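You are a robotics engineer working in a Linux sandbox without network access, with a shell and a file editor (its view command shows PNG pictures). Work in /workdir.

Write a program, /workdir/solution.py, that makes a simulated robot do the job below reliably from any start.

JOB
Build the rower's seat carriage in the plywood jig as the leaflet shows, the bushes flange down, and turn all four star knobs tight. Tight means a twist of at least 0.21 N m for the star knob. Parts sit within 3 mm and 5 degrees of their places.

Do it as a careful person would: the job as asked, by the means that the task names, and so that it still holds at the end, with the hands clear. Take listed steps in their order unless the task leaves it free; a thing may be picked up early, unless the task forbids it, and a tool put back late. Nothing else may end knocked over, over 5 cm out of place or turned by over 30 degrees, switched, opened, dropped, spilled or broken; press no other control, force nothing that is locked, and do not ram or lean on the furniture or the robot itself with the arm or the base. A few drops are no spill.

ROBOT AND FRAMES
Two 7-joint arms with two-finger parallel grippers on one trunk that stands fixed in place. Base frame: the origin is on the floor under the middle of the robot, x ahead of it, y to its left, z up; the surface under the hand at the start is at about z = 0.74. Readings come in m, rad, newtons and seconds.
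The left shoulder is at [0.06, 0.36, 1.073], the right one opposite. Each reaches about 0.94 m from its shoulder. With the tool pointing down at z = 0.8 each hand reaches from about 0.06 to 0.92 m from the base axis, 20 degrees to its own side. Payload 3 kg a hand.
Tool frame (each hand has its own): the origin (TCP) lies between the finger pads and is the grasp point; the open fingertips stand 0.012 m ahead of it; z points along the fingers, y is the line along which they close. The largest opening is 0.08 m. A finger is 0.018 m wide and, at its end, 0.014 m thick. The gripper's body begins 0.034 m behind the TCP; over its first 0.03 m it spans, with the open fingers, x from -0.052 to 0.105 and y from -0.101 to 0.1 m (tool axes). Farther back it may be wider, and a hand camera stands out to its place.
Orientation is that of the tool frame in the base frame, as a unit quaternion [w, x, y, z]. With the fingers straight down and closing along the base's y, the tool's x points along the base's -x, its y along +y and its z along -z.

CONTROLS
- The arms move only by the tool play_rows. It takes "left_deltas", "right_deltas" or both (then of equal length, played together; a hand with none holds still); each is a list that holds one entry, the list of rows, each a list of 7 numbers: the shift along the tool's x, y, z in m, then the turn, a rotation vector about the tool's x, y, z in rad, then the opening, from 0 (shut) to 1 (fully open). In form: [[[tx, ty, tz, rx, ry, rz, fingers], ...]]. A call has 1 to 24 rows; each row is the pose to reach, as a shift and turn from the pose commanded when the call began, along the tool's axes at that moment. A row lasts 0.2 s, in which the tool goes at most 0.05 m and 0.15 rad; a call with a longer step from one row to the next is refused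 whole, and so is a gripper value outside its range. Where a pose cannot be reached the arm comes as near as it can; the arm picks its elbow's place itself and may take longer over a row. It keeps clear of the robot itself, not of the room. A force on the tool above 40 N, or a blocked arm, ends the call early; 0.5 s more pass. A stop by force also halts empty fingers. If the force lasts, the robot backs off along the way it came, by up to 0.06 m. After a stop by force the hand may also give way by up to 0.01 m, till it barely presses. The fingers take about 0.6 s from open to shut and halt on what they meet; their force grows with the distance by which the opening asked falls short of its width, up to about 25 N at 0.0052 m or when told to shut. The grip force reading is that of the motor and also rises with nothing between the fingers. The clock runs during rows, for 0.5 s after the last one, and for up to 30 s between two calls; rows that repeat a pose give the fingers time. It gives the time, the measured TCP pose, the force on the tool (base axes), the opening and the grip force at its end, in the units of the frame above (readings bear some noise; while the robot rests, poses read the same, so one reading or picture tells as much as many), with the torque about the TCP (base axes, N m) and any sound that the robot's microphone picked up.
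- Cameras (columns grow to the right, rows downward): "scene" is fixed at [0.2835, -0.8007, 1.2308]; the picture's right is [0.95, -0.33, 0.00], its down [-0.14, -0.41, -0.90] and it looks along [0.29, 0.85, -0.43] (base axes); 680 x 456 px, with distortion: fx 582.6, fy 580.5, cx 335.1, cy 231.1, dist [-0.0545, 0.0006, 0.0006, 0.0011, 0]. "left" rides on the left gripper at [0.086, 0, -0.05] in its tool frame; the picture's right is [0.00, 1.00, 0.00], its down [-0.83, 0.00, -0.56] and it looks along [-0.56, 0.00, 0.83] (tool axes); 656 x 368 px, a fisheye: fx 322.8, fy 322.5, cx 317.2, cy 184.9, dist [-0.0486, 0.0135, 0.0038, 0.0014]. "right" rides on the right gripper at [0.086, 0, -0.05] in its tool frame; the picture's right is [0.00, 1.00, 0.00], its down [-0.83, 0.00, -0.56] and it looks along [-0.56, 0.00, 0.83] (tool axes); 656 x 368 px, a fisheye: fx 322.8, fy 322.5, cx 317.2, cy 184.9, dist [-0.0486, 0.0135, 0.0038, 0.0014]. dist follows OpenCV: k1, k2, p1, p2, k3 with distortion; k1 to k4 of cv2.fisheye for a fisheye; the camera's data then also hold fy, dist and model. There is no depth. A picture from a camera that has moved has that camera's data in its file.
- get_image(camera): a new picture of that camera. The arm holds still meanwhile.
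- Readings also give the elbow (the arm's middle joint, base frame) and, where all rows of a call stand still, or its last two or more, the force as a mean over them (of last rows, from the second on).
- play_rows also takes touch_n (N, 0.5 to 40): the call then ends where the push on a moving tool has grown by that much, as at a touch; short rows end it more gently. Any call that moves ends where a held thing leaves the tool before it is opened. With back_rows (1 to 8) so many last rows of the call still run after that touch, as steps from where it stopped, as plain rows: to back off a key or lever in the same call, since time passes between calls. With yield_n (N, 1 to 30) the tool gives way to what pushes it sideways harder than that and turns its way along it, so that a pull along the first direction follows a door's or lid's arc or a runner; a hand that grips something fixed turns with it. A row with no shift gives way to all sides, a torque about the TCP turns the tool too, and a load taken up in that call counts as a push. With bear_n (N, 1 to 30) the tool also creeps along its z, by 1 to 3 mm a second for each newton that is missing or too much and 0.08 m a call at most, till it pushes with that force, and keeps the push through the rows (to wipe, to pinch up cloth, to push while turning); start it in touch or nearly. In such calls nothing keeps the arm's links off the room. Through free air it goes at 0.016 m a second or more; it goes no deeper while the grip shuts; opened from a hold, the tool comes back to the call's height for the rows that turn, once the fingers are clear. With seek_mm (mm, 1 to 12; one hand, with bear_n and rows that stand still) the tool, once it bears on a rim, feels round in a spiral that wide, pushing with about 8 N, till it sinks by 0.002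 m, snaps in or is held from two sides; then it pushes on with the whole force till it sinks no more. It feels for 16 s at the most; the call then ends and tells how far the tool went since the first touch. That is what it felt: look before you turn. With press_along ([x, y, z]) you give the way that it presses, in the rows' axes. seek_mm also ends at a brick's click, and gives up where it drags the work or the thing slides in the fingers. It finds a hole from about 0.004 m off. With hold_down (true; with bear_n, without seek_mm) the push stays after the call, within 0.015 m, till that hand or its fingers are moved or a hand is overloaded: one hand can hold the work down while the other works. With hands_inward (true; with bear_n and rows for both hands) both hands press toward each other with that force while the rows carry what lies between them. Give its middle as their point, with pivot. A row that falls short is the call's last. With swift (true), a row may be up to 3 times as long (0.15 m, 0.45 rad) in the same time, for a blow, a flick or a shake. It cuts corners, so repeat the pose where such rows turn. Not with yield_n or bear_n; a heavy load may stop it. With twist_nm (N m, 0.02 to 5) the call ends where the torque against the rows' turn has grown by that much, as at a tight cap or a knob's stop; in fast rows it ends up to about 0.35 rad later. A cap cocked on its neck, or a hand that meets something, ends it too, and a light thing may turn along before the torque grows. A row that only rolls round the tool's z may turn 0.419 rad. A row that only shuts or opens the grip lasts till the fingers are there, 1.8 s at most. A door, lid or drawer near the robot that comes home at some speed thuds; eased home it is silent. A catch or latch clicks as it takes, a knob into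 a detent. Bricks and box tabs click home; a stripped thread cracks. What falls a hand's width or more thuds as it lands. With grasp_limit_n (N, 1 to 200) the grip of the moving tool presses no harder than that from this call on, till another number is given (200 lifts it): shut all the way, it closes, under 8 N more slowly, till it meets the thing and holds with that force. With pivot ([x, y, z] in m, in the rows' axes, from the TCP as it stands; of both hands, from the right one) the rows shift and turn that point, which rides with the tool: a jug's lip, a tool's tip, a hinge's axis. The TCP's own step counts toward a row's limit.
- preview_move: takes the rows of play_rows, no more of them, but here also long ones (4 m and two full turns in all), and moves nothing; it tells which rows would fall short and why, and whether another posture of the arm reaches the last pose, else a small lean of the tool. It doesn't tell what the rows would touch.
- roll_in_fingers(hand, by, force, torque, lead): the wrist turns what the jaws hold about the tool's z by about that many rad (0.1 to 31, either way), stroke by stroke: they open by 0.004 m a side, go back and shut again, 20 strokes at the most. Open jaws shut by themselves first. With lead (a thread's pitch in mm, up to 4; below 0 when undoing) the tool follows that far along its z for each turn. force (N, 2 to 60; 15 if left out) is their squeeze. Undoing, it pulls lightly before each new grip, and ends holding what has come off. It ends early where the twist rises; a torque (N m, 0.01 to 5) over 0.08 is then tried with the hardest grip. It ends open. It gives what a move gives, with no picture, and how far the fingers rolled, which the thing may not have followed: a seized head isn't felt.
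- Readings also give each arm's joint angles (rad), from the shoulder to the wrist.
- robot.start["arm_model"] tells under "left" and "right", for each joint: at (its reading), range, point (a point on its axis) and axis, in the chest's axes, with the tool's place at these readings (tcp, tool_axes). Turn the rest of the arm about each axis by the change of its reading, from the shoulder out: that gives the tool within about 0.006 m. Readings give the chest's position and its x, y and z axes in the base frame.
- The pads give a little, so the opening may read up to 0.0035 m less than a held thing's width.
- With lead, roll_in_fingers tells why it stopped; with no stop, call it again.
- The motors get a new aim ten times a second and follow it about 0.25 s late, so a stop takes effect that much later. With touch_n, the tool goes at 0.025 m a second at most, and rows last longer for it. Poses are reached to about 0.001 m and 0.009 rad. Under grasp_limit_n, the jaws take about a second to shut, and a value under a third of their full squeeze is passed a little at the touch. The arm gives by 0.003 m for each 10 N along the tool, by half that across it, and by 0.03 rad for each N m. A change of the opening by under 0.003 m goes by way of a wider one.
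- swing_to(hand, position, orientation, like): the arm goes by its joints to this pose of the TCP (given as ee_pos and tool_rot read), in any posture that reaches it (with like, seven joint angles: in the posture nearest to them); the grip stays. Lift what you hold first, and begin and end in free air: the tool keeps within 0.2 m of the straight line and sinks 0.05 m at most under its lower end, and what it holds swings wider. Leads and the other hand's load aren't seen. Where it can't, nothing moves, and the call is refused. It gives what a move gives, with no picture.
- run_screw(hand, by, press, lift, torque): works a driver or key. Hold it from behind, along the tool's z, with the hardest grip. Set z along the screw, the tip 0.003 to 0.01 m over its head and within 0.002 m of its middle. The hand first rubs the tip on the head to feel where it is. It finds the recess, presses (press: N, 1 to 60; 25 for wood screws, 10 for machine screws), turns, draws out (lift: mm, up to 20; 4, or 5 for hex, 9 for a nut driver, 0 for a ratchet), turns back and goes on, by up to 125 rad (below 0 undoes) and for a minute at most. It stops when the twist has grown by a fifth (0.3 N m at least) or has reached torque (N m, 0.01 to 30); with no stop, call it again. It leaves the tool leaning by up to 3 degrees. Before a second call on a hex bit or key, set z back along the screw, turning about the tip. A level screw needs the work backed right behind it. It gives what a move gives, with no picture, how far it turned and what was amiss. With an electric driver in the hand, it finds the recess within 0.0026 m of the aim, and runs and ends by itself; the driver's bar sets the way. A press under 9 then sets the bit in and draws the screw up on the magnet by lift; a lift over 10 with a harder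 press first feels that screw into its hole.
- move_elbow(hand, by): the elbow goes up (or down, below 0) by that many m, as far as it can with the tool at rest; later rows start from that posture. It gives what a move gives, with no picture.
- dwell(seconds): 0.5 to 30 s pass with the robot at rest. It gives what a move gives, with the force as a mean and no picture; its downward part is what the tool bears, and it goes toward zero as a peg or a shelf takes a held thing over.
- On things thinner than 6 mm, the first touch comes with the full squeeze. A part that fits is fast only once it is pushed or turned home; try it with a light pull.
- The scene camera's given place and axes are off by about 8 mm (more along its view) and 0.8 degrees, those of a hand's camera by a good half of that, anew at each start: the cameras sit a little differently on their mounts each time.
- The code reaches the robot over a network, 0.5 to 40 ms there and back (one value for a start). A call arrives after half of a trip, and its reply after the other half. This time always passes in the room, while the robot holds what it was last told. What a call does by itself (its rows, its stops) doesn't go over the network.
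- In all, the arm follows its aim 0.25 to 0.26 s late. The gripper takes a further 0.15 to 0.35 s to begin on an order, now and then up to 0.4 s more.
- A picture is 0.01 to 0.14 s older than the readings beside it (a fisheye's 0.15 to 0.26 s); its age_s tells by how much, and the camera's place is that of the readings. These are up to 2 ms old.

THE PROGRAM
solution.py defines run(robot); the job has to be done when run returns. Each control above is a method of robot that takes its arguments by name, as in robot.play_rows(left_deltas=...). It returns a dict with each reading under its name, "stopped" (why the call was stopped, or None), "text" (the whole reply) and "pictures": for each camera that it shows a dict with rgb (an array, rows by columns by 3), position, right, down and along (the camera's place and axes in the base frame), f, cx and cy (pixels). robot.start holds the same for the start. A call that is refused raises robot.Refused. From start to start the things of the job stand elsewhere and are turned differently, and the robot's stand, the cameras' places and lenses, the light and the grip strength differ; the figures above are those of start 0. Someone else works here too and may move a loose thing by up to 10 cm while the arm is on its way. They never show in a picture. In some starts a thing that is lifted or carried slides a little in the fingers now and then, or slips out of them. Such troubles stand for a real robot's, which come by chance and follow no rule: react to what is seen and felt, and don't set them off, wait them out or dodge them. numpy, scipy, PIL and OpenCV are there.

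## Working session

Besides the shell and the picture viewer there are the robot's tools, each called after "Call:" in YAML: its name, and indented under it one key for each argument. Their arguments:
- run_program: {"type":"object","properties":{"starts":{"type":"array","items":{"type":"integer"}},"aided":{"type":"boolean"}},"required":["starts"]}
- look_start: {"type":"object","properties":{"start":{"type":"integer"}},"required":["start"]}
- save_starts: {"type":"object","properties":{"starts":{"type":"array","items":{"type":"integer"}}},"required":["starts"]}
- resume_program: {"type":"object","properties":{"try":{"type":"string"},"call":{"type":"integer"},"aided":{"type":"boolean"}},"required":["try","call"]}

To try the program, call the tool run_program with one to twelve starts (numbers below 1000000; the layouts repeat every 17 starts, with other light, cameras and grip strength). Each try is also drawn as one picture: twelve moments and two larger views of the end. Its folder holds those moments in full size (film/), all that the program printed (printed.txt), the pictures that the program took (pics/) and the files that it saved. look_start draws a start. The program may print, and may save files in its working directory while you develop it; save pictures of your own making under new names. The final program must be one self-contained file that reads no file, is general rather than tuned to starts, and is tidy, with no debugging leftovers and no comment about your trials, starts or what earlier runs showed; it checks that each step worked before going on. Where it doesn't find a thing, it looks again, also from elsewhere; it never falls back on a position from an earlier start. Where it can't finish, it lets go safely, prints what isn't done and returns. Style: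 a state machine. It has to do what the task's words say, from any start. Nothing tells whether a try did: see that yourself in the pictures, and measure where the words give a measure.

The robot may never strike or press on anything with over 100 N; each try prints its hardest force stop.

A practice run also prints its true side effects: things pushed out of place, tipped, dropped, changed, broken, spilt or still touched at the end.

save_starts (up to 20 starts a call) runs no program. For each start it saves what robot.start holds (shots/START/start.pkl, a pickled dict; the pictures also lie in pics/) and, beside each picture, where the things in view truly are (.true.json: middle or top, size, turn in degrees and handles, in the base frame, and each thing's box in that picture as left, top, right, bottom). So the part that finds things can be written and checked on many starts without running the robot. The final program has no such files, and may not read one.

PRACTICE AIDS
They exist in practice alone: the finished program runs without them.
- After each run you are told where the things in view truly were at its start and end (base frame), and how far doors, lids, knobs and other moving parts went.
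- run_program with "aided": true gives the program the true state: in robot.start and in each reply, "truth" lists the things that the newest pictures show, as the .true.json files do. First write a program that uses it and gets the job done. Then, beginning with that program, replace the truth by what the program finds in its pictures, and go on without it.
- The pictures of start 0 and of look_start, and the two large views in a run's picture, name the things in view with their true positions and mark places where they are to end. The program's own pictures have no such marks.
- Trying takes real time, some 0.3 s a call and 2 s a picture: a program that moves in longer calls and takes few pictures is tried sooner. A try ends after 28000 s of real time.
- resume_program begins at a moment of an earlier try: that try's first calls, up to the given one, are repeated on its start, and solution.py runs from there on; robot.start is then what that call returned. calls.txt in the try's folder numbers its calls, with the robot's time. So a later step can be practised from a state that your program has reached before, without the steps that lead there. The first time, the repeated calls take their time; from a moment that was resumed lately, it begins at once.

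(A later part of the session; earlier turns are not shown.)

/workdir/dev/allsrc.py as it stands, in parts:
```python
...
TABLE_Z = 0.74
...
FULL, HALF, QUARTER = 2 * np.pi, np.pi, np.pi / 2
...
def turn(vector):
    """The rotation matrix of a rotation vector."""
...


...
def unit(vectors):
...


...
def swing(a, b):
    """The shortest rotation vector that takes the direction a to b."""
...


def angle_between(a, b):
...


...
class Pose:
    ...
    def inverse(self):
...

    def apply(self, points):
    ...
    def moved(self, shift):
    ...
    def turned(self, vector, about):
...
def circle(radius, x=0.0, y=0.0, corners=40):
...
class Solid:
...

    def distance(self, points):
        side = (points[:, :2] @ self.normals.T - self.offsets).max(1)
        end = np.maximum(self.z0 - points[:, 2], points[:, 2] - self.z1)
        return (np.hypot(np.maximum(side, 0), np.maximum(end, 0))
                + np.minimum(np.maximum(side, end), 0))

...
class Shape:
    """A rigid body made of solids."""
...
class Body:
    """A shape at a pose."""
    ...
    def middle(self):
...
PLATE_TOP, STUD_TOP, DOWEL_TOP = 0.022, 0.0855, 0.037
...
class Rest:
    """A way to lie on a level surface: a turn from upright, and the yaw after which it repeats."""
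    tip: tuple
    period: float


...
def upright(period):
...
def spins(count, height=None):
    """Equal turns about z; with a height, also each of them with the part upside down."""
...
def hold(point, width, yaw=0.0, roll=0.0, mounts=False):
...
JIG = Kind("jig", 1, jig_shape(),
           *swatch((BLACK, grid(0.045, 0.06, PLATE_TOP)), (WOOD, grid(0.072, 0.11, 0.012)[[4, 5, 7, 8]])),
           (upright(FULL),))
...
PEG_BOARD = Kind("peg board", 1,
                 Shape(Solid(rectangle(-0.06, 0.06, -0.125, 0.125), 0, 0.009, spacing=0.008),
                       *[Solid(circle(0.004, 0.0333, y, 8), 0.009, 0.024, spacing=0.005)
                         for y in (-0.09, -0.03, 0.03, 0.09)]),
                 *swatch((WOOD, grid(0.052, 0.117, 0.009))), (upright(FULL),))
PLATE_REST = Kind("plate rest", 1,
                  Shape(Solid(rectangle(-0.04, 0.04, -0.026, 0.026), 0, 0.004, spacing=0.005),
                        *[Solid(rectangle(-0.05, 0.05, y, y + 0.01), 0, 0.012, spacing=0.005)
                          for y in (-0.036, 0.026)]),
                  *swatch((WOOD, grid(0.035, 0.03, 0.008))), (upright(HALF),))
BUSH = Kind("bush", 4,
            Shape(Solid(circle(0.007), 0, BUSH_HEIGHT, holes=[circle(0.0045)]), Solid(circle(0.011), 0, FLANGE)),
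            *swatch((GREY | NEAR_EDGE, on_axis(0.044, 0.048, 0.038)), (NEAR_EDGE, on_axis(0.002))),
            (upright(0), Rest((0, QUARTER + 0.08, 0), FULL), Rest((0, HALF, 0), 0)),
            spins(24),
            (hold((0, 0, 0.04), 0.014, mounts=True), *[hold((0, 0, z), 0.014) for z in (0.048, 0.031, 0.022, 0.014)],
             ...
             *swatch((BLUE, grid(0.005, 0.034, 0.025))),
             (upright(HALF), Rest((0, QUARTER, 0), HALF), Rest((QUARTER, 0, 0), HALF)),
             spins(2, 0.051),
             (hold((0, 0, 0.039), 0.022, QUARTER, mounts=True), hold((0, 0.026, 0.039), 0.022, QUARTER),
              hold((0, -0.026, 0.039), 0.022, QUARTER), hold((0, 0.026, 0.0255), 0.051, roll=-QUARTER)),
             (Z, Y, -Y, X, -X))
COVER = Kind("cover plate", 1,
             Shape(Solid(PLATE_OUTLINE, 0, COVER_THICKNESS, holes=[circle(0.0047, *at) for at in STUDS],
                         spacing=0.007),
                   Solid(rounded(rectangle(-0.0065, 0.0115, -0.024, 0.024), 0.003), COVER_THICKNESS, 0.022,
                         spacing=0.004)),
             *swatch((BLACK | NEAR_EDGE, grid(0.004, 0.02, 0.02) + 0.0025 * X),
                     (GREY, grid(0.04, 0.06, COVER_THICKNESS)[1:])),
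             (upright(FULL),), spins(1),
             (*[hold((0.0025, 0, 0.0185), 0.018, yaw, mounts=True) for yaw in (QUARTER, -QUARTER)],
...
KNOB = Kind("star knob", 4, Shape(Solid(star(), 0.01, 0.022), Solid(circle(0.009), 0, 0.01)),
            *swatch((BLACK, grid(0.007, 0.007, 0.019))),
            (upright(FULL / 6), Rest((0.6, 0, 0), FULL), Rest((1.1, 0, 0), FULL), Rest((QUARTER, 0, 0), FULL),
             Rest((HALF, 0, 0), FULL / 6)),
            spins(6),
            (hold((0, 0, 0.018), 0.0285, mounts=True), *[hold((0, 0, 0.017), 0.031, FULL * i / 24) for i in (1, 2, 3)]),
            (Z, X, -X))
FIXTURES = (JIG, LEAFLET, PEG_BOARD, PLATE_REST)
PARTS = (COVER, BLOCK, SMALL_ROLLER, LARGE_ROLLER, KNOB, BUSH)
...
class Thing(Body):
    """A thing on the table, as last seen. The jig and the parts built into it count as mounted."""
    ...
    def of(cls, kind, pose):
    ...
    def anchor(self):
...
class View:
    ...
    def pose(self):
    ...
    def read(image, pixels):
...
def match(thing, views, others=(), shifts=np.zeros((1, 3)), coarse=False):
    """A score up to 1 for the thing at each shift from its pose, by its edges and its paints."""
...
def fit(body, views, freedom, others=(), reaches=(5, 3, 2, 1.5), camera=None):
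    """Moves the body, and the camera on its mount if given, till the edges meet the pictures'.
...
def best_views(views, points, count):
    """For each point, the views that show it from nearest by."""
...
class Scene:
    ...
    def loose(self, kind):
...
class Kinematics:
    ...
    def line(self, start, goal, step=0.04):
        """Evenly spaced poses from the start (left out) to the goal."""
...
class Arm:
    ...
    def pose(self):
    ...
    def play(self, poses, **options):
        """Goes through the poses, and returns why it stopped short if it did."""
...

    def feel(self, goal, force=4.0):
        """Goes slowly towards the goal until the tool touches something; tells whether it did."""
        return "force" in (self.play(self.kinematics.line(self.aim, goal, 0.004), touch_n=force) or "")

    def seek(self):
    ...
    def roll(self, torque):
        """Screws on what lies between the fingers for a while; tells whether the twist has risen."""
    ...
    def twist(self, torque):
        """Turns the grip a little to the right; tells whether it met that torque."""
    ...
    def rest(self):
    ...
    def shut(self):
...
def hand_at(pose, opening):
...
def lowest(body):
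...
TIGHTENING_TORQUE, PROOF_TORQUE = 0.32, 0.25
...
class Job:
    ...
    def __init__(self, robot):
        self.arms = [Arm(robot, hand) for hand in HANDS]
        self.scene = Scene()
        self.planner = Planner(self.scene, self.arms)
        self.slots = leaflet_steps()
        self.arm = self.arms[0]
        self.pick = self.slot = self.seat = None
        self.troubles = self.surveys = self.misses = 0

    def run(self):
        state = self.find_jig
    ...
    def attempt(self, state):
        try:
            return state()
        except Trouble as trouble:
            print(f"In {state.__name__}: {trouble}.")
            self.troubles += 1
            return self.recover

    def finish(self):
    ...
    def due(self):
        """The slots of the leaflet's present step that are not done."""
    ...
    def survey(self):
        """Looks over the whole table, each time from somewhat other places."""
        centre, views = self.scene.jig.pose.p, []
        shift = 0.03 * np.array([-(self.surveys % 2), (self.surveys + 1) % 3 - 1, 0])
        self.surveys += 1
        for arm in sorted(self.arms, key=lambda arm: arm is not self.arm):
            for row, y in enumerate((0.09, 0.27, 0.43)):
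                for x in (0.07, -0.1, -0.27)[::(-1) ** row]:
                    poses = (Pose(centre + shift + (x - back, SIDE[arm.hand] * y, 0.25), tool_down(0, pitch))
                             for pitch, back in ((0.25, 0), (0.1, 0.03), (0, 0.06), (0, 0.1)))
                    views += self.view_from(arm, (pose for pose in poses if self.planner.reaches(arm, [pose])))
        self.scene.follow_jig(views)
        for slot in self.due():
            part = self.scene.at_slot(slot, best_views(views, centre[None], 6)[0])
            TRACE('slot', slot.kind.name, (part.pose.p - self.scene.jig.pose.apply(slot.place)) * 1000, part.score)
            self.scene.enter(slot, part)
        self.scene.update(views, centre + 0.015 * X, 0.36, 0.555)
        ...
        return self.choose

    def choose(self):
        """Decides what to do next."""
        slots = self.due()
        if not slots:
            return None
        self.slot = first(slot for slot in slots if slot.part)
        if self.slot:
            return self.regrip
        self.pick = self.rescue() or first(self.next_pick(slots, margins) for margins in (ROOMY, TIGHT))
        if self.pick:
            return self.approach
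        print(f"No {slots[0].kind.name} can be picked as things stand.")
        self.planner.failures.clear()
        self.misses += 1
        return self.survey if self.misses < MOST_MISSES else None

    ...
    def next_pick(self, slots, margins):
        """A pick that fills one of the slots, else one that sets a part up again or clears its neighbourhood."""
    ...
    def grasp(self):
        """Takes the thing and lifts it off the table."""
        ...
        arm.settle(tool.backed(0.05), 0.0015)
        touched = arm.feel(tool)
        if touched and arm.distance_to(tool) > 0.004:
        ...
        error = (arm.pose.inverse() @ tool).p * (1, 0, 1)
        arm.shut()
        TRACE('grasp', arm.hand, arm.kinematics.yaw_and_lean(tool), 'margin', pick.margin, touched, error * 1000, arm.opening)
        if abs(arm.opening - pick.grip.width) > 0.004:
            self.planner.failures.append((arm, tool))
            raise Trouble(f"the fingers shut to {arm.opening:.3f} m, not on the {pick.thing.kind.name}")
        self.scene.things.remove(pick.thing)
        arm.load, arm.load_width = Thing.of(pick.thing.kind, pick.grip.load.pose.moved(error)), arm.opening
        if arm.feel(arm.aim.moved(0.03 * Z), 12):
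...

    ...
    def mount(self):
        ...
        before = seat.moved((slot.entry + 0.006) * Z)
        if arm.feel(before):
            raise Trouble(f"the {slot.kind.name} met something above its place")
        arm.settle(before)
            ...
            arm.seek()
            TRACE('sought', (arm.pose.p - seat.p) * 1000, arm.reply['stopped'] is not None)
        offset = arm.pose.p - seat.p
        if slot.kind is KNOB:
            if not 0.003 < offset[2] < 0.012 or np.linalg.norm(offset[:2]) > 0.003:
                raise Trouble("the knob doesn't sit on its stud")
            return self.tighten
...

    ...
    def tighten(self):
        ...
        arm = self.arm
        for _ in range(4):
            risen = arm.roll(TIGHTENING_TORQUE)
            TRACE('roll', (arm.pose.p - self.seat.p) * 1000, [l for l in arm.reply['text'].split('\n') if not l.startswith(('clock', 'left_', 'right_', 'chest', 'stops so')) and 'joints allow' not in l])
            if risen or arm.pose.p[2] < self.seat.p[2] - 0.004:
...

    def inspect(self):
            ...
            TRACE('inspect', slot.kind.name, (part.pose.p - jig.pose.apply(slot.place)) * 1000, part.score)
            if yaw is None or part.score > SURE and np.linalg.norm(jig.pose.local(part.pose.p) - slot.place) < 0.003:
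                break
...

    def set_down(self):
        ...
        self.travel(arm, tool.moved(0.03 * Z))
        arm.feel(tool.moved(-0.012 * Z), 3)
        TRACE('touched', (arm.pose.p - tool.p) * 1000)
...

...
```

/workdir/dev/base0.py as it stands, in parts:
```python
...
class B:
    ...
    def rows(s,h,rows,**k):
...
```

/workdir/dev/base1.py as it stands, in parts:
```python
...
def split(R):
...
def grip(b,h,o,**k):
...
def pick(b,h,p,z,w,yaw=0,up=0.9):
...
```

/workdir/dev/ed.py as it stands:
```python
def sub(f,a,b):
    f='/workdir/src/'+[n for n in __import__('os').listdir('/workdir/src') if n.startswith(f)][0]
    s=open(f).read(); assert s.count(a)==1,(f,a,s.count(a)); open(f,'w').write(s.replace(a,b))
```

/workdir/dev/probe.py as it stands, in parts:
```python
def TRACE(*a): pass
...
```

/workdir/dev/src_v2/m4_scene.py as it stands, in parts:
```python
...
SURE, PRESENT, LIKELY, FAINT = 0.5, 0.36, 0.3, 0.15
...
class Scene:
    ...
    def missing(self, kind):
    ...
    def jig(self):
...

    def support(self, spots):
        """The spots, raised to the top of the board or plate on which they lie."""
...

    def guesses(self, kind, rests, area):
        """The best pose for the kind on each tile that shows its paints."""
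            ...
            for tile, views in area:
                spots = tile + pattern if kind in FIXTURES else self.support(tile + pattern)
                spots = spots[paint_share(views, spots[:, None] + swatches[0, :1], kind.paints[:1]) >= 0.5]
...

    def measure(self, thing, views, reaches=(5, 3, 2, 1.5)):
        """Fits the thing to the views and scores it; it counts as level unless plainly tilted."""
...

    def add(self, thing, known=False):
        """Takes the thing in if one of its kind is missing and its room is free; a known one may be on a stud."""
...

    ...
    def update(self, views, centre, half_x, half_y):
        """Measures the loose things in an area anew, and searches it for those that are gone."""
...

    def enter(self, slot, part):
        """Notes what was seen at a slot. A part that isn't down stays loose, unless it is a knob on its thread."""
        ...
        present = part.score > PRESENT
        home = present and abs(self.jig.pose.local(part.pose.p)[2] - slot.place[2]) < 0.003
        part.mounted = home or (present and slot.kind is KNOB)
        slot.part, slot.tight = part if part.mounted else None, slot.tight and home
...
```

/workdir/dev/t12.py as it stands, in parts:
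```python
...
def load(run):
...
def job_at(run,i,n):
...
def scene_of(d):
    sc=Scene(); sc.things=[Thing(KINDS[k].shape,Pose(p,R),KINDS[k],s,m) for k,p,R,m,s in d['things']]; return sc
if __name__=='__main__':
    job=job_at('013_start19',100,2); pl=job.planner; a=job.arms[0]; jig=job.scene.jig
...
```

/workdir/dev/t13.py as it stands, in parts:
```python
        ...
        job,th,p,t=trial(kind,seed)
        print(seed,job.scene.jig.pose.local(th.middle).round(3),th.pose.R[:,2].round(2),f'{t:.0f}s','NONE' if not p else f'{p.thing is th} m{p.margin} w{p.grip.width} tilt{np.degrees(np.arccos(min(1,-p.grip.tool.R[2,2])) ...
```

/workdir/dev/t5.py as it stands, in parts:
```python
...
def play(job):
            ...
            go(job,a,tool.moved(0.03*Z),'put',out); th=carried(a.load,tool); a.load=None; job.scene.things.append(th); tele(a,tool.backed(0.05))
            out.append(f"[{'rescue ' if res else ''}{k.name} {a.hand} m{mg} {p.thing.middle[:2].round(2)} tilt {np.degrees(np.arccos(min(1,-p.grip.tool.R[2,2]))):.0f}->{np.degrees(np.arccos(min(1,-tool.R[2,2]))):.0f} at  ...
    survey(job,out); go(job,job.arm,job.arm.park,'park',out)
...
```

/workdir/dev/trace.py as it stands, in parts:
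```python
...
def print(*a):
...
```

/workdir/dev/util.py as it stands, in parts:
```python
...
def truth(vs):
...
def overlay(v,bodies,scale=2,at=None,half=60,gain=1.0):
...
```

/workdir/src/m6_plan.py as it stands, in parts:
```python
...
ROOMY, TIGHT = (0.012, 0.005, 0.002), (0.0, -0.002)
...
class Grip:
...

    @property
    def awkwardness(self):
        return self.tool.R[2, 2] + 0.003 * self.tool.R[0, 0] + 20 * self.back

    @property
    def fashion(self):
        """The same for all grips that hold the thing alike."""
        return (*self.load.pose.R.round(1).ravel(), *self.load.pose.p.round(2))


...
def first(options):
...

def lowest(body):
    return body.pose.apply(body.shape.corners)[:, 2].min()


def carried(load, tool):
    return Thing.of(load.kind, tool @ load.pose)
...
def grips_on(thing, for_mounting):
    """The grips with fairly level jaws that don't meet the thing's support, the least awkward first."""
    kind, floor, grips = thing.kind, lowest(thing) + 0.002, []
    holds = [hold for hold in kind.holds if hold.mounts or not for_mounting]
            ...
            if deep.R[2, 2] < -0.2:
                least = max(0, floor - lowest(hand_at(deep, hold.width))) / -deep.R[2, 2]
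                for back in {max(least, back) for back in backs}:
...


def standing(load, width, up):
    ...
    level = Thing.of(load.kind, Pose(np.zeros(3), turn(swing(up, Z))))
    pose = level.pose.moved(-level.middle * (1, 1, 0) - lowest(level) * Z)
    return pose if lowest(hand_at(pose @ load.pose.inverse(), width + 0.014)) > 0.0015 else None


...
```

View /workdir/dev/m.png

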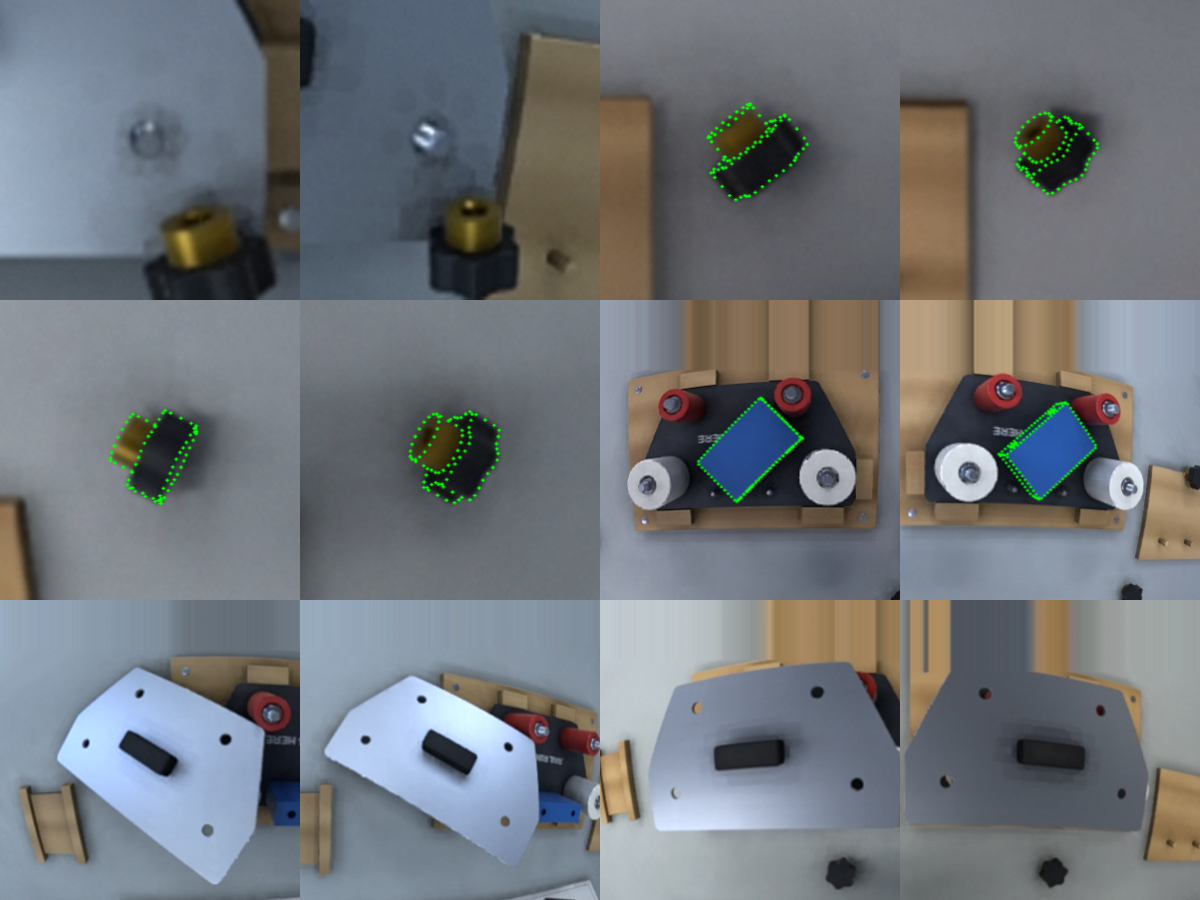

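```bash
cd /workdir/dev; cat > a12.py <<'E'
from t12 import *
def P(c,h):
    w,*xyz=c[h+'_tool_rot']; return Pose(np.array(c[h+'_ee_pos']),Rotation.from_quat([*xyz,w]).as_matrix())
for run,i,h in (('015_start39',440,'right'),('015_start39',548,'right'),('015_start42',335,'left')):
    C=pickle.load(open(f'/workdir/runs/{run}/calls.pkl','rb')); a=P(C[i-1],h); b=P(C[i],h); rows=np.array(C[i]['args'][h+'_deltas'][0]); g=a@Pose(rows[-1,:3])
    op=C[i][h+'_opening']; L=load(run); d=[d for d in L if d['call']<=i][-1]
    T=[t['centre'] for t in d['truth'] if t['name']=='flanged bush' and np.linalg.norm(np.array(t['centre'])-g.p)<0.04]
    th=[t for t in scene_of([d for d in L if d['call']>i][0]).things if t.kind is BUSH and np.linalg.norm(t.middle-g.p)<0.04]
    print(run,len(rows),'goal',g.p,'stop',b.p,'z',b.R[:,2],'x',b.R[:,0],'op',op,'lowest goal/stop',lowest(hand_at(g,op)),lowest(hand_at(b,op)),T,[(t.middle,lowest(t)) for t in th])
    print([ (n,round(lowest(Body(Shape(s),b)),4)) for n,s in enumerate(hand_at(b,op).shape.solids)])
E
python3 a12.py; grep -v -e ' off ' -e elbow -e '  now' ../runs/015_start39/trace.txt | awk -F'[ c\\]]+' '1' | sed -n '/DROP bush/,+32p' | grep -v -e slot -e follow | cut -c1-200;  grep -v -e ' off ' -e elbow -e '  now' ../runs/015_start34/trace.txt | grep -B3 '>>> In' | head -14 | cut -c1-200; grep -v -e ' off ' -e elbow -e '  now' ../runs/015_start37/trace.txt | grep -B5 -e '>>> In mount' -e '>>> In grasp' -e '>>> In tigh' | cut -c1-220
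```

```text
015_start39 13 goal [ 0.4451 -0.2555  0.7474] stop [ 0.4446 -0.2552  0.754 ] z [ 0.0597  0.0595 -0.9964] x [-0.7018 -0.7073 -0.0843] op 0.0339 lowest goal/stop 0.7346477988466166 0.7412699773945605 [[0.459, -0.24, 0.748]] [(array([ 0.4602, -0.2389,  0.7449]), np.float64(0.732734750268335))]
[(0, np.float64(0.7413)), (1, np.float64(0.7591)), (2, np.float64(0.7413)), (3, np.float64(0.759)), (4, np.float64(0.7861)), (5, np.float64(0.801)), (6, np.float64(0.789))]
015_start39 13 goal [ 0.4452 -0.3033  0.7525] stop [ 0.4458 -0.3037  0.7538] z [ 0.1473 -0.1524 -0.9773] x [-0.6845  0.6975 -0.212 ] op 0.0341 lowest goal/stop 0.7386363437013663 0.7401148202566363 [[0.461, -0.32, 0.748]] []
[(0, np.float64(0.7402)), (1, np.float64(0.7574)), (2, np.float64(0.7401)), (3, np.float64(0.7573)), (4, np.float64(0.7826)), (5, np.float64(0.7955)), (6, np.float64(0.7745))]
015_start42 13 goal [0.4047 0.1772 0.7519] stop [0.404  0.1773 0.7539] z [ 0.1414 -0.1495 -0.9786] x [-0.6732  0.7102 -0.2058] op 0.034 lowest goal/stop 0.7382640685143484 0.7402959578272372 [[0.419, 0.161, 0.748]] []
[(0, np.float64(0.7403)), (1, np.float64(0.7575)), (2, np.float64(0.7403)), (3, np.float64(0.7575)), (4, np.float64(0.783)), (5, np.float64(0.796)), (6, np.float64(0.7753))]
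[ 549 v65 c340] DROP bush [ 0.528 -0.058  0.877]
[ 550 v65 c341] >>> In carry: the bush left the fingers.
[ 637 v83 c400] survey 18 (jig [0.607 0.1   0.782] 0.328) (leaflet [0.924 0.102 0.873] 0.765) (cover plate [ 0.673 -0.278  0.76 ] 0.904) (bush [ 0.546 -0.112  0.745] 0.496) missing ['plate rest']
[ 653 v85 c408] approach bush [ 0.546 -0.112  0.745] 0.456 0.487 0.392
[ 659 v85 c421] grasp right (-0.491 [ 0.073  0.136 -0.   ]) margin 0.012 True [-1.   0.   3.9] 0.0125
[ 662 v86 c424] load [-0.    -0.     1.309] 0.00185
[ 662 v86 c424] set down bush [ 0.456 -0.244  0.76 ] (0.785 [-0.036  0.036  0.   ])
[ 668 v86 c426] touched [ 0.239  0.939 -1.875]
[ 676 v89 c437] approach bush [ 0.46  -0.239  0.745] 0.337 0.428 0.245
[ 679 v89 c441] >>> In grasp: the hand didn't get to the bush.
[ 734 v107 c498] survey 18 (jig [0.607 0.1   0.782] 0.328) (leaflet [0.925 0.099 0.873] 0.846) (cover plate [ 0.673 -0.278  0.76 ] 0.902) (bush [ 0.457 -0.239  0.745] 0.485) missing ['plate rest']
[ 746 v109 c505] approach bush [ 0.457 -0.24   0.744] 0.495 0.427 0.563
[ 752 v109 c518] grasp right (-0.799 [-0.073  0.075  0.   ]) margin 0.012 True [0.9 0.  3.6] 0.0519
[ 756 v110 c521] load [-0.   -0.    1.77] 0.352
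[ 756 v110 c521] set down bush [ 0.463 -0.319  0.763] (0.796 [-0.13  0.24  0.  ])
[ 761 v110 c523] touched [ 0.617 -0.697  0.623]
[ 773 v113 c534] approach bush [ 0.46 -0.32  0.75] 0.291 0.406 0.119
[ 773 v113 c534] >>> The bush is no longer where it was.
[ 779 v115 c540] approach bush [ 0.462 -0.32   0.747] 0.711 0.701 0.721
[ 786 v115 c556] grasp right (-0.799 [-0.147 -0.143  0.   ]) margin 0.012 True [-0.1    0.     1.547] 0.0123
[ 791 v116 c559] load [ -0.  -0. -23.] 0.00615
[ 791 v116 c559] set down bush [ 0.496 -0.351  0.789] (1.96 [-1.33  -0.551  0.   ])
[ 800 v116 c562] touched [ 0.381 -0.286 -0.167]
[ 811 v119 c573] approach bush [ 0.5   -0.359  0.764] 0.668 0.595 0.741
[ 816 v119 c581] grasp right (-0.128 [ 0.022  0.009 -0.   ]) margin 0.012 False [0.258 0.    0.241] 0.0133
[ 825 v120 c590] load [-0.     0.     0.746] 0.43
[ 834 v120 c598] felt [ 0.412  0.334 -2.033]
[ 837 v121 c603] inspect bush [-0.105  0.21  -1.214] 0.685
[ 842 v123 c609] approach large roller [ 0.495 -0.083  0.764] 0.832 0.91 0.753
[ 227 v39 c127] survey 18 (jig [0.658 0.05  0.783] 0.329) (leaflet [0.959 0.042 0.873] 0.785) missing []
[ 242 v41 c133] approach bush [0.622 0.322 0.766] 0.565 0.493 0.637
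[ 248 v41 c146] grasp left (0.216 [ 0. -0.  0.]) margin 0.012 False [0.562 0.    0.401] 0.0132
[ 250 v41 c147] >>> In grasp: the bush left the fingers.
--
[ 401 v71 c308] inspect bush [ 0.033  0.019 -1.063] 0.647
[ 406 v73 c315] approach bush [0.822 0.236 0.766] 0.575 0.631 0.518
[ 411 v73 c326] grasp left (0.0757 [ 0. -0.  0.]) margin 0.012 False [ 0.817 -0.    -0.603] 0.0136
[ 413 v73 c328] >>> In carry: the bush left the fingers.
--
[ 515 v93 c409] grasp left (-0.00641 [-0.    -0.068  0.   ]) margin 0.002 False [0.598 0.    0.324] 0.0121
[ 518 v94 c412] load [ 0.   0.  -4.3] 0.13
[ 519 v94 c412] set down bush [0.46  0.033 0.781] (-1.57 [ 1.309 -0.     0.   ])
[ 520 v94 c413] >>> In set_down: the bush left the fingers.
[ 214 v41 c133] approach bush [0.454 0.274 0.766] 0.673 0.722 0.623
[ 221 v41 c145] grasp left (0.12 [ 0. -0.  0.]) margin 0.012 False [-0.305 -0.    -0.1  ] 0.0125
[ 232 v42 c152] load [0.    0.    0.355] 0.789
[ 240 v42 c160] felt [ 0.1 -0.8 52.9]
[ 248 v42 c161] sought [-0.2 -0.9 10.3] True
[ 248 v42 c161] >>> In mount: the bush doesn't go home.
--
[ 440 v67 c366] load [-0.     0.    -0.551] 0.378
[ 448 v67 c374] felt [-0.07  -0.488 -0.38 ]
[ 451 v68 c379] inspect large roller [-0.086 -0.222 -0.254] 0.794
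[ 456 v70 c385] approach small roller [ 0.645 -0.209  0.764] 0.887 0.914 0.86
[ 461 v70 c398] grasp right (-0.0949 [-0.  0.  0.]) margin 0.012 False [ 0.565 -0.    -0.103] 0.0001
[ 461 v70 c398] >>> In grasp: the fingers shut to 0.000 m, not on the small roller.
--
[ 977 v183 c998] sought [0.2 0.2 6.7] True
[1033 v183 c999] roll [0.  0.1 4.3] ['fingers rolled: 18.85', 'strokes: 7']
[1088 v183 c1000] roll [-0.493  0.053  2.218] ['fingers rolled: 15.708', 'strokes: 6']
[1106 v183 c1001] roll [-0.693 -0.047  2.118] ['fingers rolled: 0.471', 'strokes: 2', 'stopped: the twist at the wrist rose to the torque asked for']
[1118 v183 c1003] proof None [-0.03, 0.08, 0.18] 0.0283
[1119 v183 c1004] >>> In tighten: the knob doesn't get tight.
```

```bash
cd /workdir/dev; python3 - <<'E'
from ed import sub
import re
# geometry
sub('m1','''    def distance(self, points):
        return self.shape.distance(self.pose.local(points))

    def strays''','''    @property
    def bottom(self):
        return (self.shape.corners @ self.pose.R[2]).min() + self.pose.p[2]

    def distance(self, points):
        return self.shape.distance(self.pose.local(points))

    def strays''')
f='/workdir/src/m6_plan.py'; s=open(f).read()
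s=s.replace('''def lowest(body):
    return body.pose.apply(body.shape.corners)[:, 2].min()


''','')
s=s.replace('lowest(thing) + 0.002','max(thing.bottom, TABLE_Z) + 0.002').replace('lowest(hand_at(deep, hold.width))','hand_at(deep, hold.width).bottom').replace('lowest(level)','level.bottom')
s=s.replace('lowest(hand_at(pose @ load.pose.inverse(), width + 0.014))','hand_at(pose @ load.pose.inverse(), width + 0.014).bottom').replace('lowest(body)','body.bottom')
assert 'lowest(' not in s; open(f,'w').write(s)
# things
sub('m2','''             (upright(HALF), Rest((0, QUARTER, 0), HALF), Rest((QUARTER, 0, 0), HALF)),''',
'''             (upright(HALF), Rest((0, QUARTER, 0), HALF), Rest((QUARTER, 0, 0), HALF), Rest((0, 0.8, 0), FULL, False)),''')
sub('m2','''hold((0, -0.026, 0.039), 0.022, QUARTER), hold((0, 0.026, 0.0255), 0.051, roll=-QUARTER)),''',
'''hold((0, -0.026, 0.039), 0.022, QUARTER),
              *[hold((x, y, 0.0255), 0.051, roll=-QUARTER) for x, y in ((0, 0.026), (0.011, 0), (0.011, 0.02), (0.011, -0.02))]),''')
sub('m2','''             (upright(FULL),), spins(1),''','''             (upright(FULL), *[Rest((x, y, 0), FULL, False) for x, y in circle(0.4, corners=8)]), spins(1),''')
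sub('m2','''(upright(FULL / 6), Rest((0.6, 0, 0), FULL),''','''(upright(FULL / 6), Rest((0.6, 0, 0), FULL, False),''')
sub('m2','''FULL * i / 24) for i in (1, 2, 3)]),
            (Z, X, -X))''','''FULL * i / 24) for i in (5, 6, 7)]),
            (Z, *[turn(side * tip * X) @ Z for tip in (0.25, 1.1, QUARTER) for side in (1, -1)]))''')
sub('m2','''    """A way to lie on a level surface: a turn from upright, and the yaw after which it repeats."""
    tip: tuple
    period: float
''','''    """A way to lie: a turn from upright, the yaw after which it repeats, and whether it needs no prop."""
    tip: tuple
    period: float
    flat: bool = True
''')
# scene
f='/workdir/src/m4_scene.py'; s=open(f).read()
a=s.index('    def support(self'); b=s.index('    def guesses')
s=s[:a]+'''    def support(self, kind, spots, overhang):
        """The spots, raised to the top of the board or plate that they are over or nearly over."""
        spots = spots.copy()
        for thing in self.things:
            if thing.kind in {JIG, PEG_BOARD, PLATE_REST, COVER} - {kind} \\
                    and np.linalg.norm(thing.middle - spots[0]) < 0.25:
                for solid in thing.shape.solids[:2 if thing.kind is JIG else 1]:
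                    local = thing.pose.local(spots)
                    local[:, 2] = solid.z1
                    over = solid.distance(local) < overhang
                    spots[over, 2] = np.maximum(spots[over, 2], thing.pose.apply(local[over])[:, 2])
        return spots

    def footings(self, kind, spots):
        """Spots on the table at each height at which the kind may rest there."""
        if kind in FIXTURES:
            return spots
        levels = [self.support(kind, spots, overhang) for overhang in (0.001, 0.012)]
        if kind.large and self.jig.distance(spots).min() < 0.06:
            levels += [spots + height * Z for height in (0, STUD_TOP / 2, STUD_TOP)]
        return np.unique(np.vstack(levels), axis=0)

'''+s[b:]
s=s.replace("spots = tile + pattern if kind in FIXTURES else self.support(tile + pattern)","spots = self.footings(kind, tile + pattern)")
a=s.index('    def measure(self'); b=s.index('    def add(self')
s=s[:a]+'''    def laid_flat(self, thing):
        """A copy of the thing that lies flat on its support, or None if it is far from doing so."""
        kind, up = thing.kind, thing.pose.R[2]
        ups = [symmetry.R @ turn(rest.tip)[2] for rest in kind.rests if rest.flat for symmetry in kind.symmetries]
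        nearest = max(ups, key=up.dot)
        flat = Thing.of(kind, thing.pose.turned(thing.pose.R @ swing(nearest, up), thing.middle))
        spots = np.array([thing.middle, thing.anchor]) * (1, 1, 0) + TABLE_Z * Z
        rise = min(self.footings(kind, spots)[:, 2] - flat.bottom, key=abs)
        flat.pose = flat.pose.moved(rise * Z)
        return flat if angle_between(nearest, up) < 0.2 and abs(rise) < 0.009 else None

    def measure(self, thing, views, reaches=(5, 3, 2, 1.5)):
        """Fits the thing to the views and scores it; it counts as lying flat unless it plainly doesn't."""
        kind, others = thing.kind, self.others(thing)
        views = best_views(views, thing.anchor[None], 6)[0]

        def fitted(guess, freedom):
            fit(guess, views, freedom, others, reaches)
            guess.score = match(guess, views, others)[0]
            return guess

        sliding, free = [0.004, 0.004, 1e-5, 1e-5, 1e-5, 0.1], [0.004, 0.004, 0.004, 0.15, 0.15, 0.15]
        guesses = [fitted(thing, sliding)]
        if kind in FIXTURES:
            return
        for spin in (0, 0.35, -0.35) if kind is KNOB and thing.pose.R[2, 2] < 0.999 else (0,):
            guesses.append(fitted(Thing.of(kind, thing.pose @ Pose(np.zeros(3), turn(spin * Z))), free))
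        best = max(guesses, key=lambda guess: guess.score)
        flats = [fitted(flat, sliding) for flat in map(self.laid_flat, {thing, best}) if flat]
        best = max([best, *flats], key=lambda guess: guess.score + 0.07 * (guess in flats))
        thing.pose, thing.score = best.pose, best.score

'''+s[b:]
s=s.replace('''        home = present and abs(self.jig.pose.local(part.pose.p)[2] - slot.place[2]) < 0.003
''','''        home = present and self.is_home(part, slot)
''').replace('''    def enter(self''','''    def is_home(self, part, slot):
        return -0.006 < self.jig.pose.local(part.pose.p)[2] - slot.place[2] < 0.003

    def enter(self''')
open(f,'w').write(s)
# arm
sub('m5','''    def feel(self, goal, force=4.0):
        """Goes slowly towards the goal until the tool touches something; tells whether it did."""
        return "force" in (self.play(self.kinematics.line(self.aim, goal, 0.004), touch_n=force) or "")
''','''    def feel(self, goal, force=4.0, creep=0.0):
        """Goes slowly towards the goal, creeping at the end, until the tool touches something; tells whether it did."""
        bend = goal.moved(creep * unit(self.aim.p - goal.p))
        poses = self.kinematics.line(self.aim, bend, 0.004) + self.kinematics.line(bend, goal, 0.0015)
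        return "force" in (self.play(poses, touch_n=force) or "")
''')
# job
sub('m7','touched = arm.feel(tool)','touched = arm.feel(tool, creep=0.008)')
sub('m7','arm.feel(tool.moved(-0.012 * Z), 3)','arm.feel(tool.moved(-0.012 * Z), 3, creep=0.018)')
sub('m7','''part.score > SURE and np.linalg.norm(jig.pose.local(part.pose.p) - slot.place) < 0.003:''','''part.score > SURE and self.scene.is_home(part, slot):''')
sub('m7','''        if arm.feel(before):
            raise''','''        self.planner.failures.append((arm, seat))
        if arm.feel(before):
            raise''')
sub('m7','''            TRACE('sought', (arm.pose.p - seat.p) * 1000, arm.reply['stopped'] is not None)
''','''            TRACE('sought', (arm.pose.p - seat.p) * 1000, arm.reply['stopped'] is not None)
        if slot.kind is not KNOB and 0.002 < arm.pose.p[2] - seat.p[2] < slot.entry - 0.003:
            arm.feel(arm.aim.moved((seat.p[2] - arm.aim.p[2] - 0.002) * Z), 10)
            TRACE('pushed', (arm.pose.p - seat.p) * 1000)
''')
sub('m7','''        for _ in range(4):
            risen = arm.roll(TIGHTENING_TORQUE)
''','''        for _ in range(6):
            risen = arm.roll(TIGHTENING_TORQUE)
''')
sub('m7','''                break
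        arm.shut()
        self.slot.tight = abs(arm.opening - KNOB.holds[0].width) < 0.005 and arm.twist(PROOF_TORQUE)
        TRACE('proof', arm.reply['stopped'], arm.reply[arm.hand + '_ft_torque'], arm.opening)
''','''                arm.shut()
                gripped = abs(arm.opening - KNOB.holds[0].width) < 0.005
                self.slot.tight = gripped and arm.twist(PROOF_TORQUE)
                TRACE('proof', arm.reply['stopped'], arm.reply[arm.hand + '_ft_torque'], arm.opening)
                if self.slot.tight or not gripped or not risen:
                    break
''')
sub('m7','''        self.troubles = self.surveys = self.misses = 0
''','''        self.troubles = self.surveys = self.misses = 0
        self.unsure = False
''')
sub('m7','''            self.troubles += 1
''','''            self.troubles += 1
            self.unsure = True
''')
sub('m7','''        self.surveys += 1
''','''        self.surveys += 1
        self.unsure = False
''')
sub('m7','''        slots = self.due()
        if not slots:
            return None
''','''        if self.unsure:
            return self.survey
        slots = self.due()
        if not slots:
            return None
''')
sub('m7','''        if self.pick:
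            return self.approach
''','''        if self.pick:
            if not self.pick.for_mounting:
                del self.planner.failures[:1]
            return self.approach
''')
E
cat > t14.py <<'E'
from t12 import *
def replay(run,a,n):
    L,vs=views(run,range(a,a+18)); assert all(L[i]['name']=='survey' for i in range(a,a+18)),[L[i]['name'] for i in range(a-1,a+19)]
    job=job_at(run,a+17,n); g=[vs[i] for i in range(a,a+18)]; sc=job.scene; old=list(sc.things); t=time.time()
    for s in job.slots: s.tight=True
    sc.update(g,sc.jig.pose.p+0.015*X,0.36,0.555); t=time.time()-t
    T=truth(g); out=[]
    for th in sc.things:
        if th.kind in PARTS and not th.mounted:
            c=[np.array(x['centre']) for x in T if KN.get(x['name']) is th.kind]; e=min((th.middle-x for x in c),key=np.linalg.norm) if c else np.full(3,np.nan)
            if th not in old or np.linalg.norm(e)>0.002: out.append((th.kind.name,th.middle.round(3).tolist(),th.pose.R[2].round(2).tolist(),round(float(th.score),2),(e*1000).round(1).tolist()))
    print(run,a,f'{t:.0f}s',out,'missing',[k.name for k in PARTS if sc.missing(k)],flush=True)
    t=time.time(); p=job.due() and first(job.next_pick(job.due(),m) for m in (ROOMY,TIGHT))
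    print('    ',f'{time.time()-t:.0f}s','NONE' if not p else f'{p.thing.kind.name} {p.thing.middle} {p.arm.hand} mount {p.for_mounting} m{p.margin} w{p.grip.width} back {p.grip.back:.4f} tilt{np.degrees(np.arccos(min(1,-p.grip.tool.R[2,2]))):.0f}',flush=True)
    return job
if __name__=='__main__':
    for x in sys.argv[1:]:
        r,s,a=x.split(':'); replay(f'{r}_start{s}',int(a),2)
E
(python3 t14.py 015:42:128 015:44:101 015:43:137 015:42:146 > o1.txt 2>&1 & python3 t14.py 015:40:135 015:35:97 015:39:65 015:44:119 > o2.txt 2>&1; wait); cat o1.txt o2.txt | cut -c1-600
```

```text
Traceback (most recent call last):
  File "/workdir/dev/t14.py", line 18, in <module>
    r,s,a=x.split(':'); replay(f'{r}_start{s}',int(a),2)
                        ~~~~~~^^^^^^^^^^^^^^^^^^^^^^^^^^
  File "/workdir/dev/t14.py", line 3, in replay
    L,vs=views(run,range(a,a+18)); assert all(L[i]['name']=='survey' for i in range(a,a+18)),[L[i]['name'] for i in range(a-1,a+19)]
                                          ~~~^^^^^^^^^^^^^^^^^^^^^^^^^^^^^^^^^^^^^^^^^^^^^^^
AssertionError: ['approach', 'view_from', 'view_from', 'view_from', 'view_from', 'view_from', 'view_from', 'view_from', 'view_from', 'view_from', 'view_from', 'view_from', 'view_from', 'view_from', 'view_from', 'view_from', 'view_from', 'view_from', 'view_from', 'view_from']
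Traceback (most recent call last):
  File "/workdir/dev/t14.py", line 18, in <module>
    r,s,a=x.split(':'); replay(f'{r}_start{s}',int(a),2)
                        ~~~~~~^^^^^^^^^^^^^^^^^^^^^^^^^^
  File "/workdir/dev/t14.py", line 3, in replay
    L,vs=views(run,range(a,a+18)); assert all(L[i]['name']=='survey' for i in range(a,a+18)),[L[i]['name'] for i in range(a-1,a+19)]
                                          ~~~^^^^^^^^^^^^^^^^^^^^^^^^^^^^^^^^^^^^^^^^^^^^^^^
AssertionError: ['approach', 'view_from', 'view_from', 'view_from', 'view_from', 'view_from', 'view_from', 'view_from', 'view_from', 'view_from', 'view_from', 'view_from', 'view_from', 'view_from', 'view_from', 'view_from', 'view_from', 'view_from', 'view_from', 'view_from']
```

```bash
cd /workdir/dev; sed -i "s/all(L\[i\]\['name'\]=='survey'/all('survey' in L[i]['stack']/" t14.py; (python3 t14.py 015:42:128 015:44:101 015:43:137 015:42:146 > o1.txt 2>&1 & python3 t14.py 015:40:135 015:35:97 015:39:65 015:44:119 > o2.txt 2>&1; wait); cat o1.txt o2.txt | cut -c1-600
```

```text
015_start42 128 98s [('cover plate', [0.7, -0.041, 0.798], [0.24, 0.49, 0.84], 0.89, [0.4, 0.5, -0.4])] missing []
     0s cover plate [ 0.7004 -0.0415  0.7976] right mount True m0.012 w0.018 back 0.0000 tilt33
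015_start44 101 18s [('cover plate', [0.66, 0.024, 0.836], [-0.0, 0.0, 1.0], 0.86, [0.2, -0.2, 0.5])] missing []
     0s cover plate [0.6602 0.0238 0.8365] left mount True m0.005 w0.018 back 0.0000 tilt0
015_start43 137 24s [('star knob', [0.662, 0.088, 0.832], [-0.0, 1.0, 0.0], 0.61, [-0.9, -0.6, 0.0])] missing []
     0s star knob [0.4204 0.0399 0.751 ] left mount True m0.012 w0.0285 back 0.0000 tilt0
015_start42 146 128s [('cover plate', [1.066, 0.592, 0.793], [-0.43, -0.34, 0.84], 0.71, [365.7, 634.2, -4.9])] missing []
     0s NONE
015_start40 135 25s [('star knob', [0.501, 0.086, 0.754], [0.0, 1.0, 0.0], 0.62, [-0.0, -0.4, 0.3])] missing []
     0s star knob [0.5007 0.2407 0.751 ] left mount True m0.012 w0.0285 back 0.0000 tilt0
015_start35 97 20s [('seat block', [0.612, 0.109, 0.773], [-1.0, 0.0, -0.0], 0.78, [-0.5, -0.4, 0.4])] missing []
     14s seat block [0.6115 0.1086 0.7734] left mount False m0.0 w0.051 back 0.0070 tilt8
015_start39 65 63s [('bush', [0.546, -0.112, 0.745], [-1.0, -0.0, 0.02], 0.5, [4.0, 3.1, -3.3])] missing []
     1s bush [ 0.546  -0.1119  0.7447] right mount False m0.005 w0.014 back 0.0094 tilt1
015_start44 119 11s [('cover plate', [0.66, 0.024, 0.836], [-0.0, 0.0, 1.0], 0.86, [-0.0, -0.4, 0.5])] missing []
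     0s cover plate [0.66   0.0236 0.8365] left mount True m0.005 w0.018 back 0.0000 tilt0
```

```bash
cd /workdir/dev; cat > v4.py <<'E'
from t12 import *
ims=[]
L,vs=views('015_start39',list(range(65,90))+[113,114]); 
for i,g in ((85,list(range(65,83))),(85,[83,84]),(89,[87,88])):
    sc=scene_of(L[i]); th=[t for t in sc.loose(BUSH) if t.pose.R[2,2]<0.5] or [t for t in scene_of(L[84]).loose(BUSH) if t.pose.R[2,2]<0.5]; th=th[0]
    for v in best_views([vs[j] for j in g],th.middle[None],4)[0]:
        ims.append(cv2.resize(overlay(v,[th],scale=3,at=th.middle,half=60,gain=1.3),(363,363)))
cv2.imwrite('m.png',np.vstack([np.hstack(ims[i:i+4]) for i in (0,4)]))
E
python3 v4.py
```

```text
(no output)
```

View /workdir/dev/m.png

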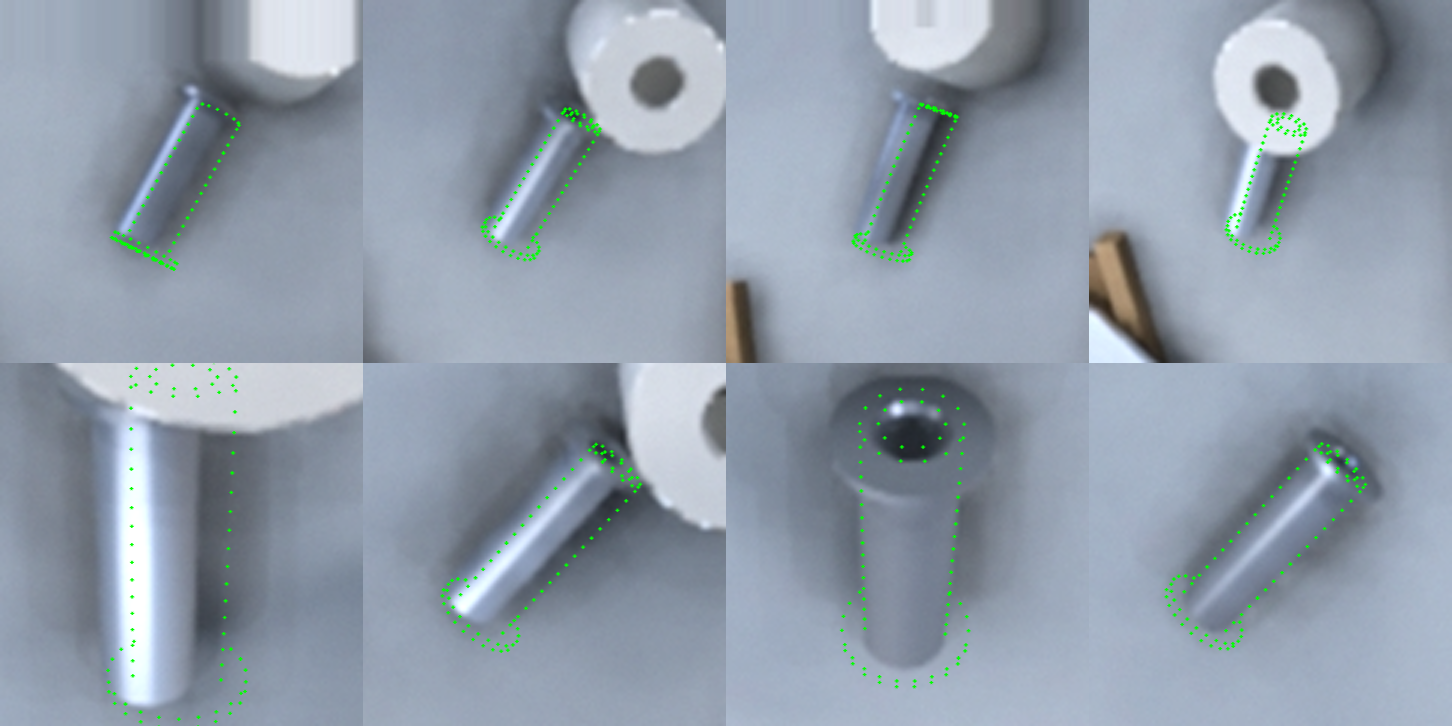

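```bash
cd /workdir/dev; cat > a13.py <<'E'
from t12 import *
# collect groups of views that show a lying bush, with truth
cases=[]
for r in sorted(glob.glob('/workdir/runs/01[35]_*')):
    run=os.path.basename(r); L=load(run); groups=[]; i=0; seen=set()
    while i<len(L):
        tag='survey' if 'survey' in L[i]['stack'] else 'approach' if 'approach' in L[i]['stack'] else None; j=i+1
        if tag=='survey':
            while j<len(L) and j<i+18 and 'survey' in L[j]['stack']: j+=1
        elif tag=='approach' and L[i]['name']!='approach' and j<len(L) and L[j]['name']=='approach': j+=1
        if tag and j<len(L):
            T={(t['name'],tuple(t['centre'])):t for d in L[i:j] for t in d['truth']}
            for t in T.values():
                if t['name']=='flanged bush' and t['foot_top_z'][1]-t['foot_top_z'][0]<0.03:
                    c=np.array(t['centre']); key=(tag,tuple(c.round(2)))
                    if key not in seen and (tag=='survey' or np.linalg.norm((L[j-1]['tool'][0]-c))<0.085): seen.add(key); groups.append((tag,i,j,t))
        i=j
    for tag,i,j,t in groups:
        L2,vs=views(run,range(i,j)); c=np.array(t['centre']); g=best_views([vs[k] for k in range(i,j)],c[None],6)[0]; sc=scene_of(L[j])
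        est=[x for x in sc.loose(BUSH) if np.linalg.norm(x.middle-c)<0.02]
        if not est: est=[x for x in scene_of(L[j-1]).loose(BUSH) if np.linalg.norm(x.middle-c)<0.02]
        for x in est: 
            if x in sc.things: sc.things.remove(x)
        cases.append(dict(run=run,tag=tag,t=t,views=[(v.d,v.camera.greys,(v.camera.error.p,v.camera.error.R)) for v in g],things=[(x.kind.name,x.pose.p,x.pose.R,x.mounted,x.score) for x in sc.things],est=[(x.pose.p,x.pose.R,x.score) for x in est]))
        print(run,tag,i,c,t['yaw'],t['size'],[(((x.middle-c)*1000).round(1),x.pose.R[:,2].round(2),round(float(x.score),2)) for x in est],flush=True)
pickle.dump(cases,open('lying.pkl','wb'))
E
python3 a13.py | cut -c1-220
```

```text
(no output)
```

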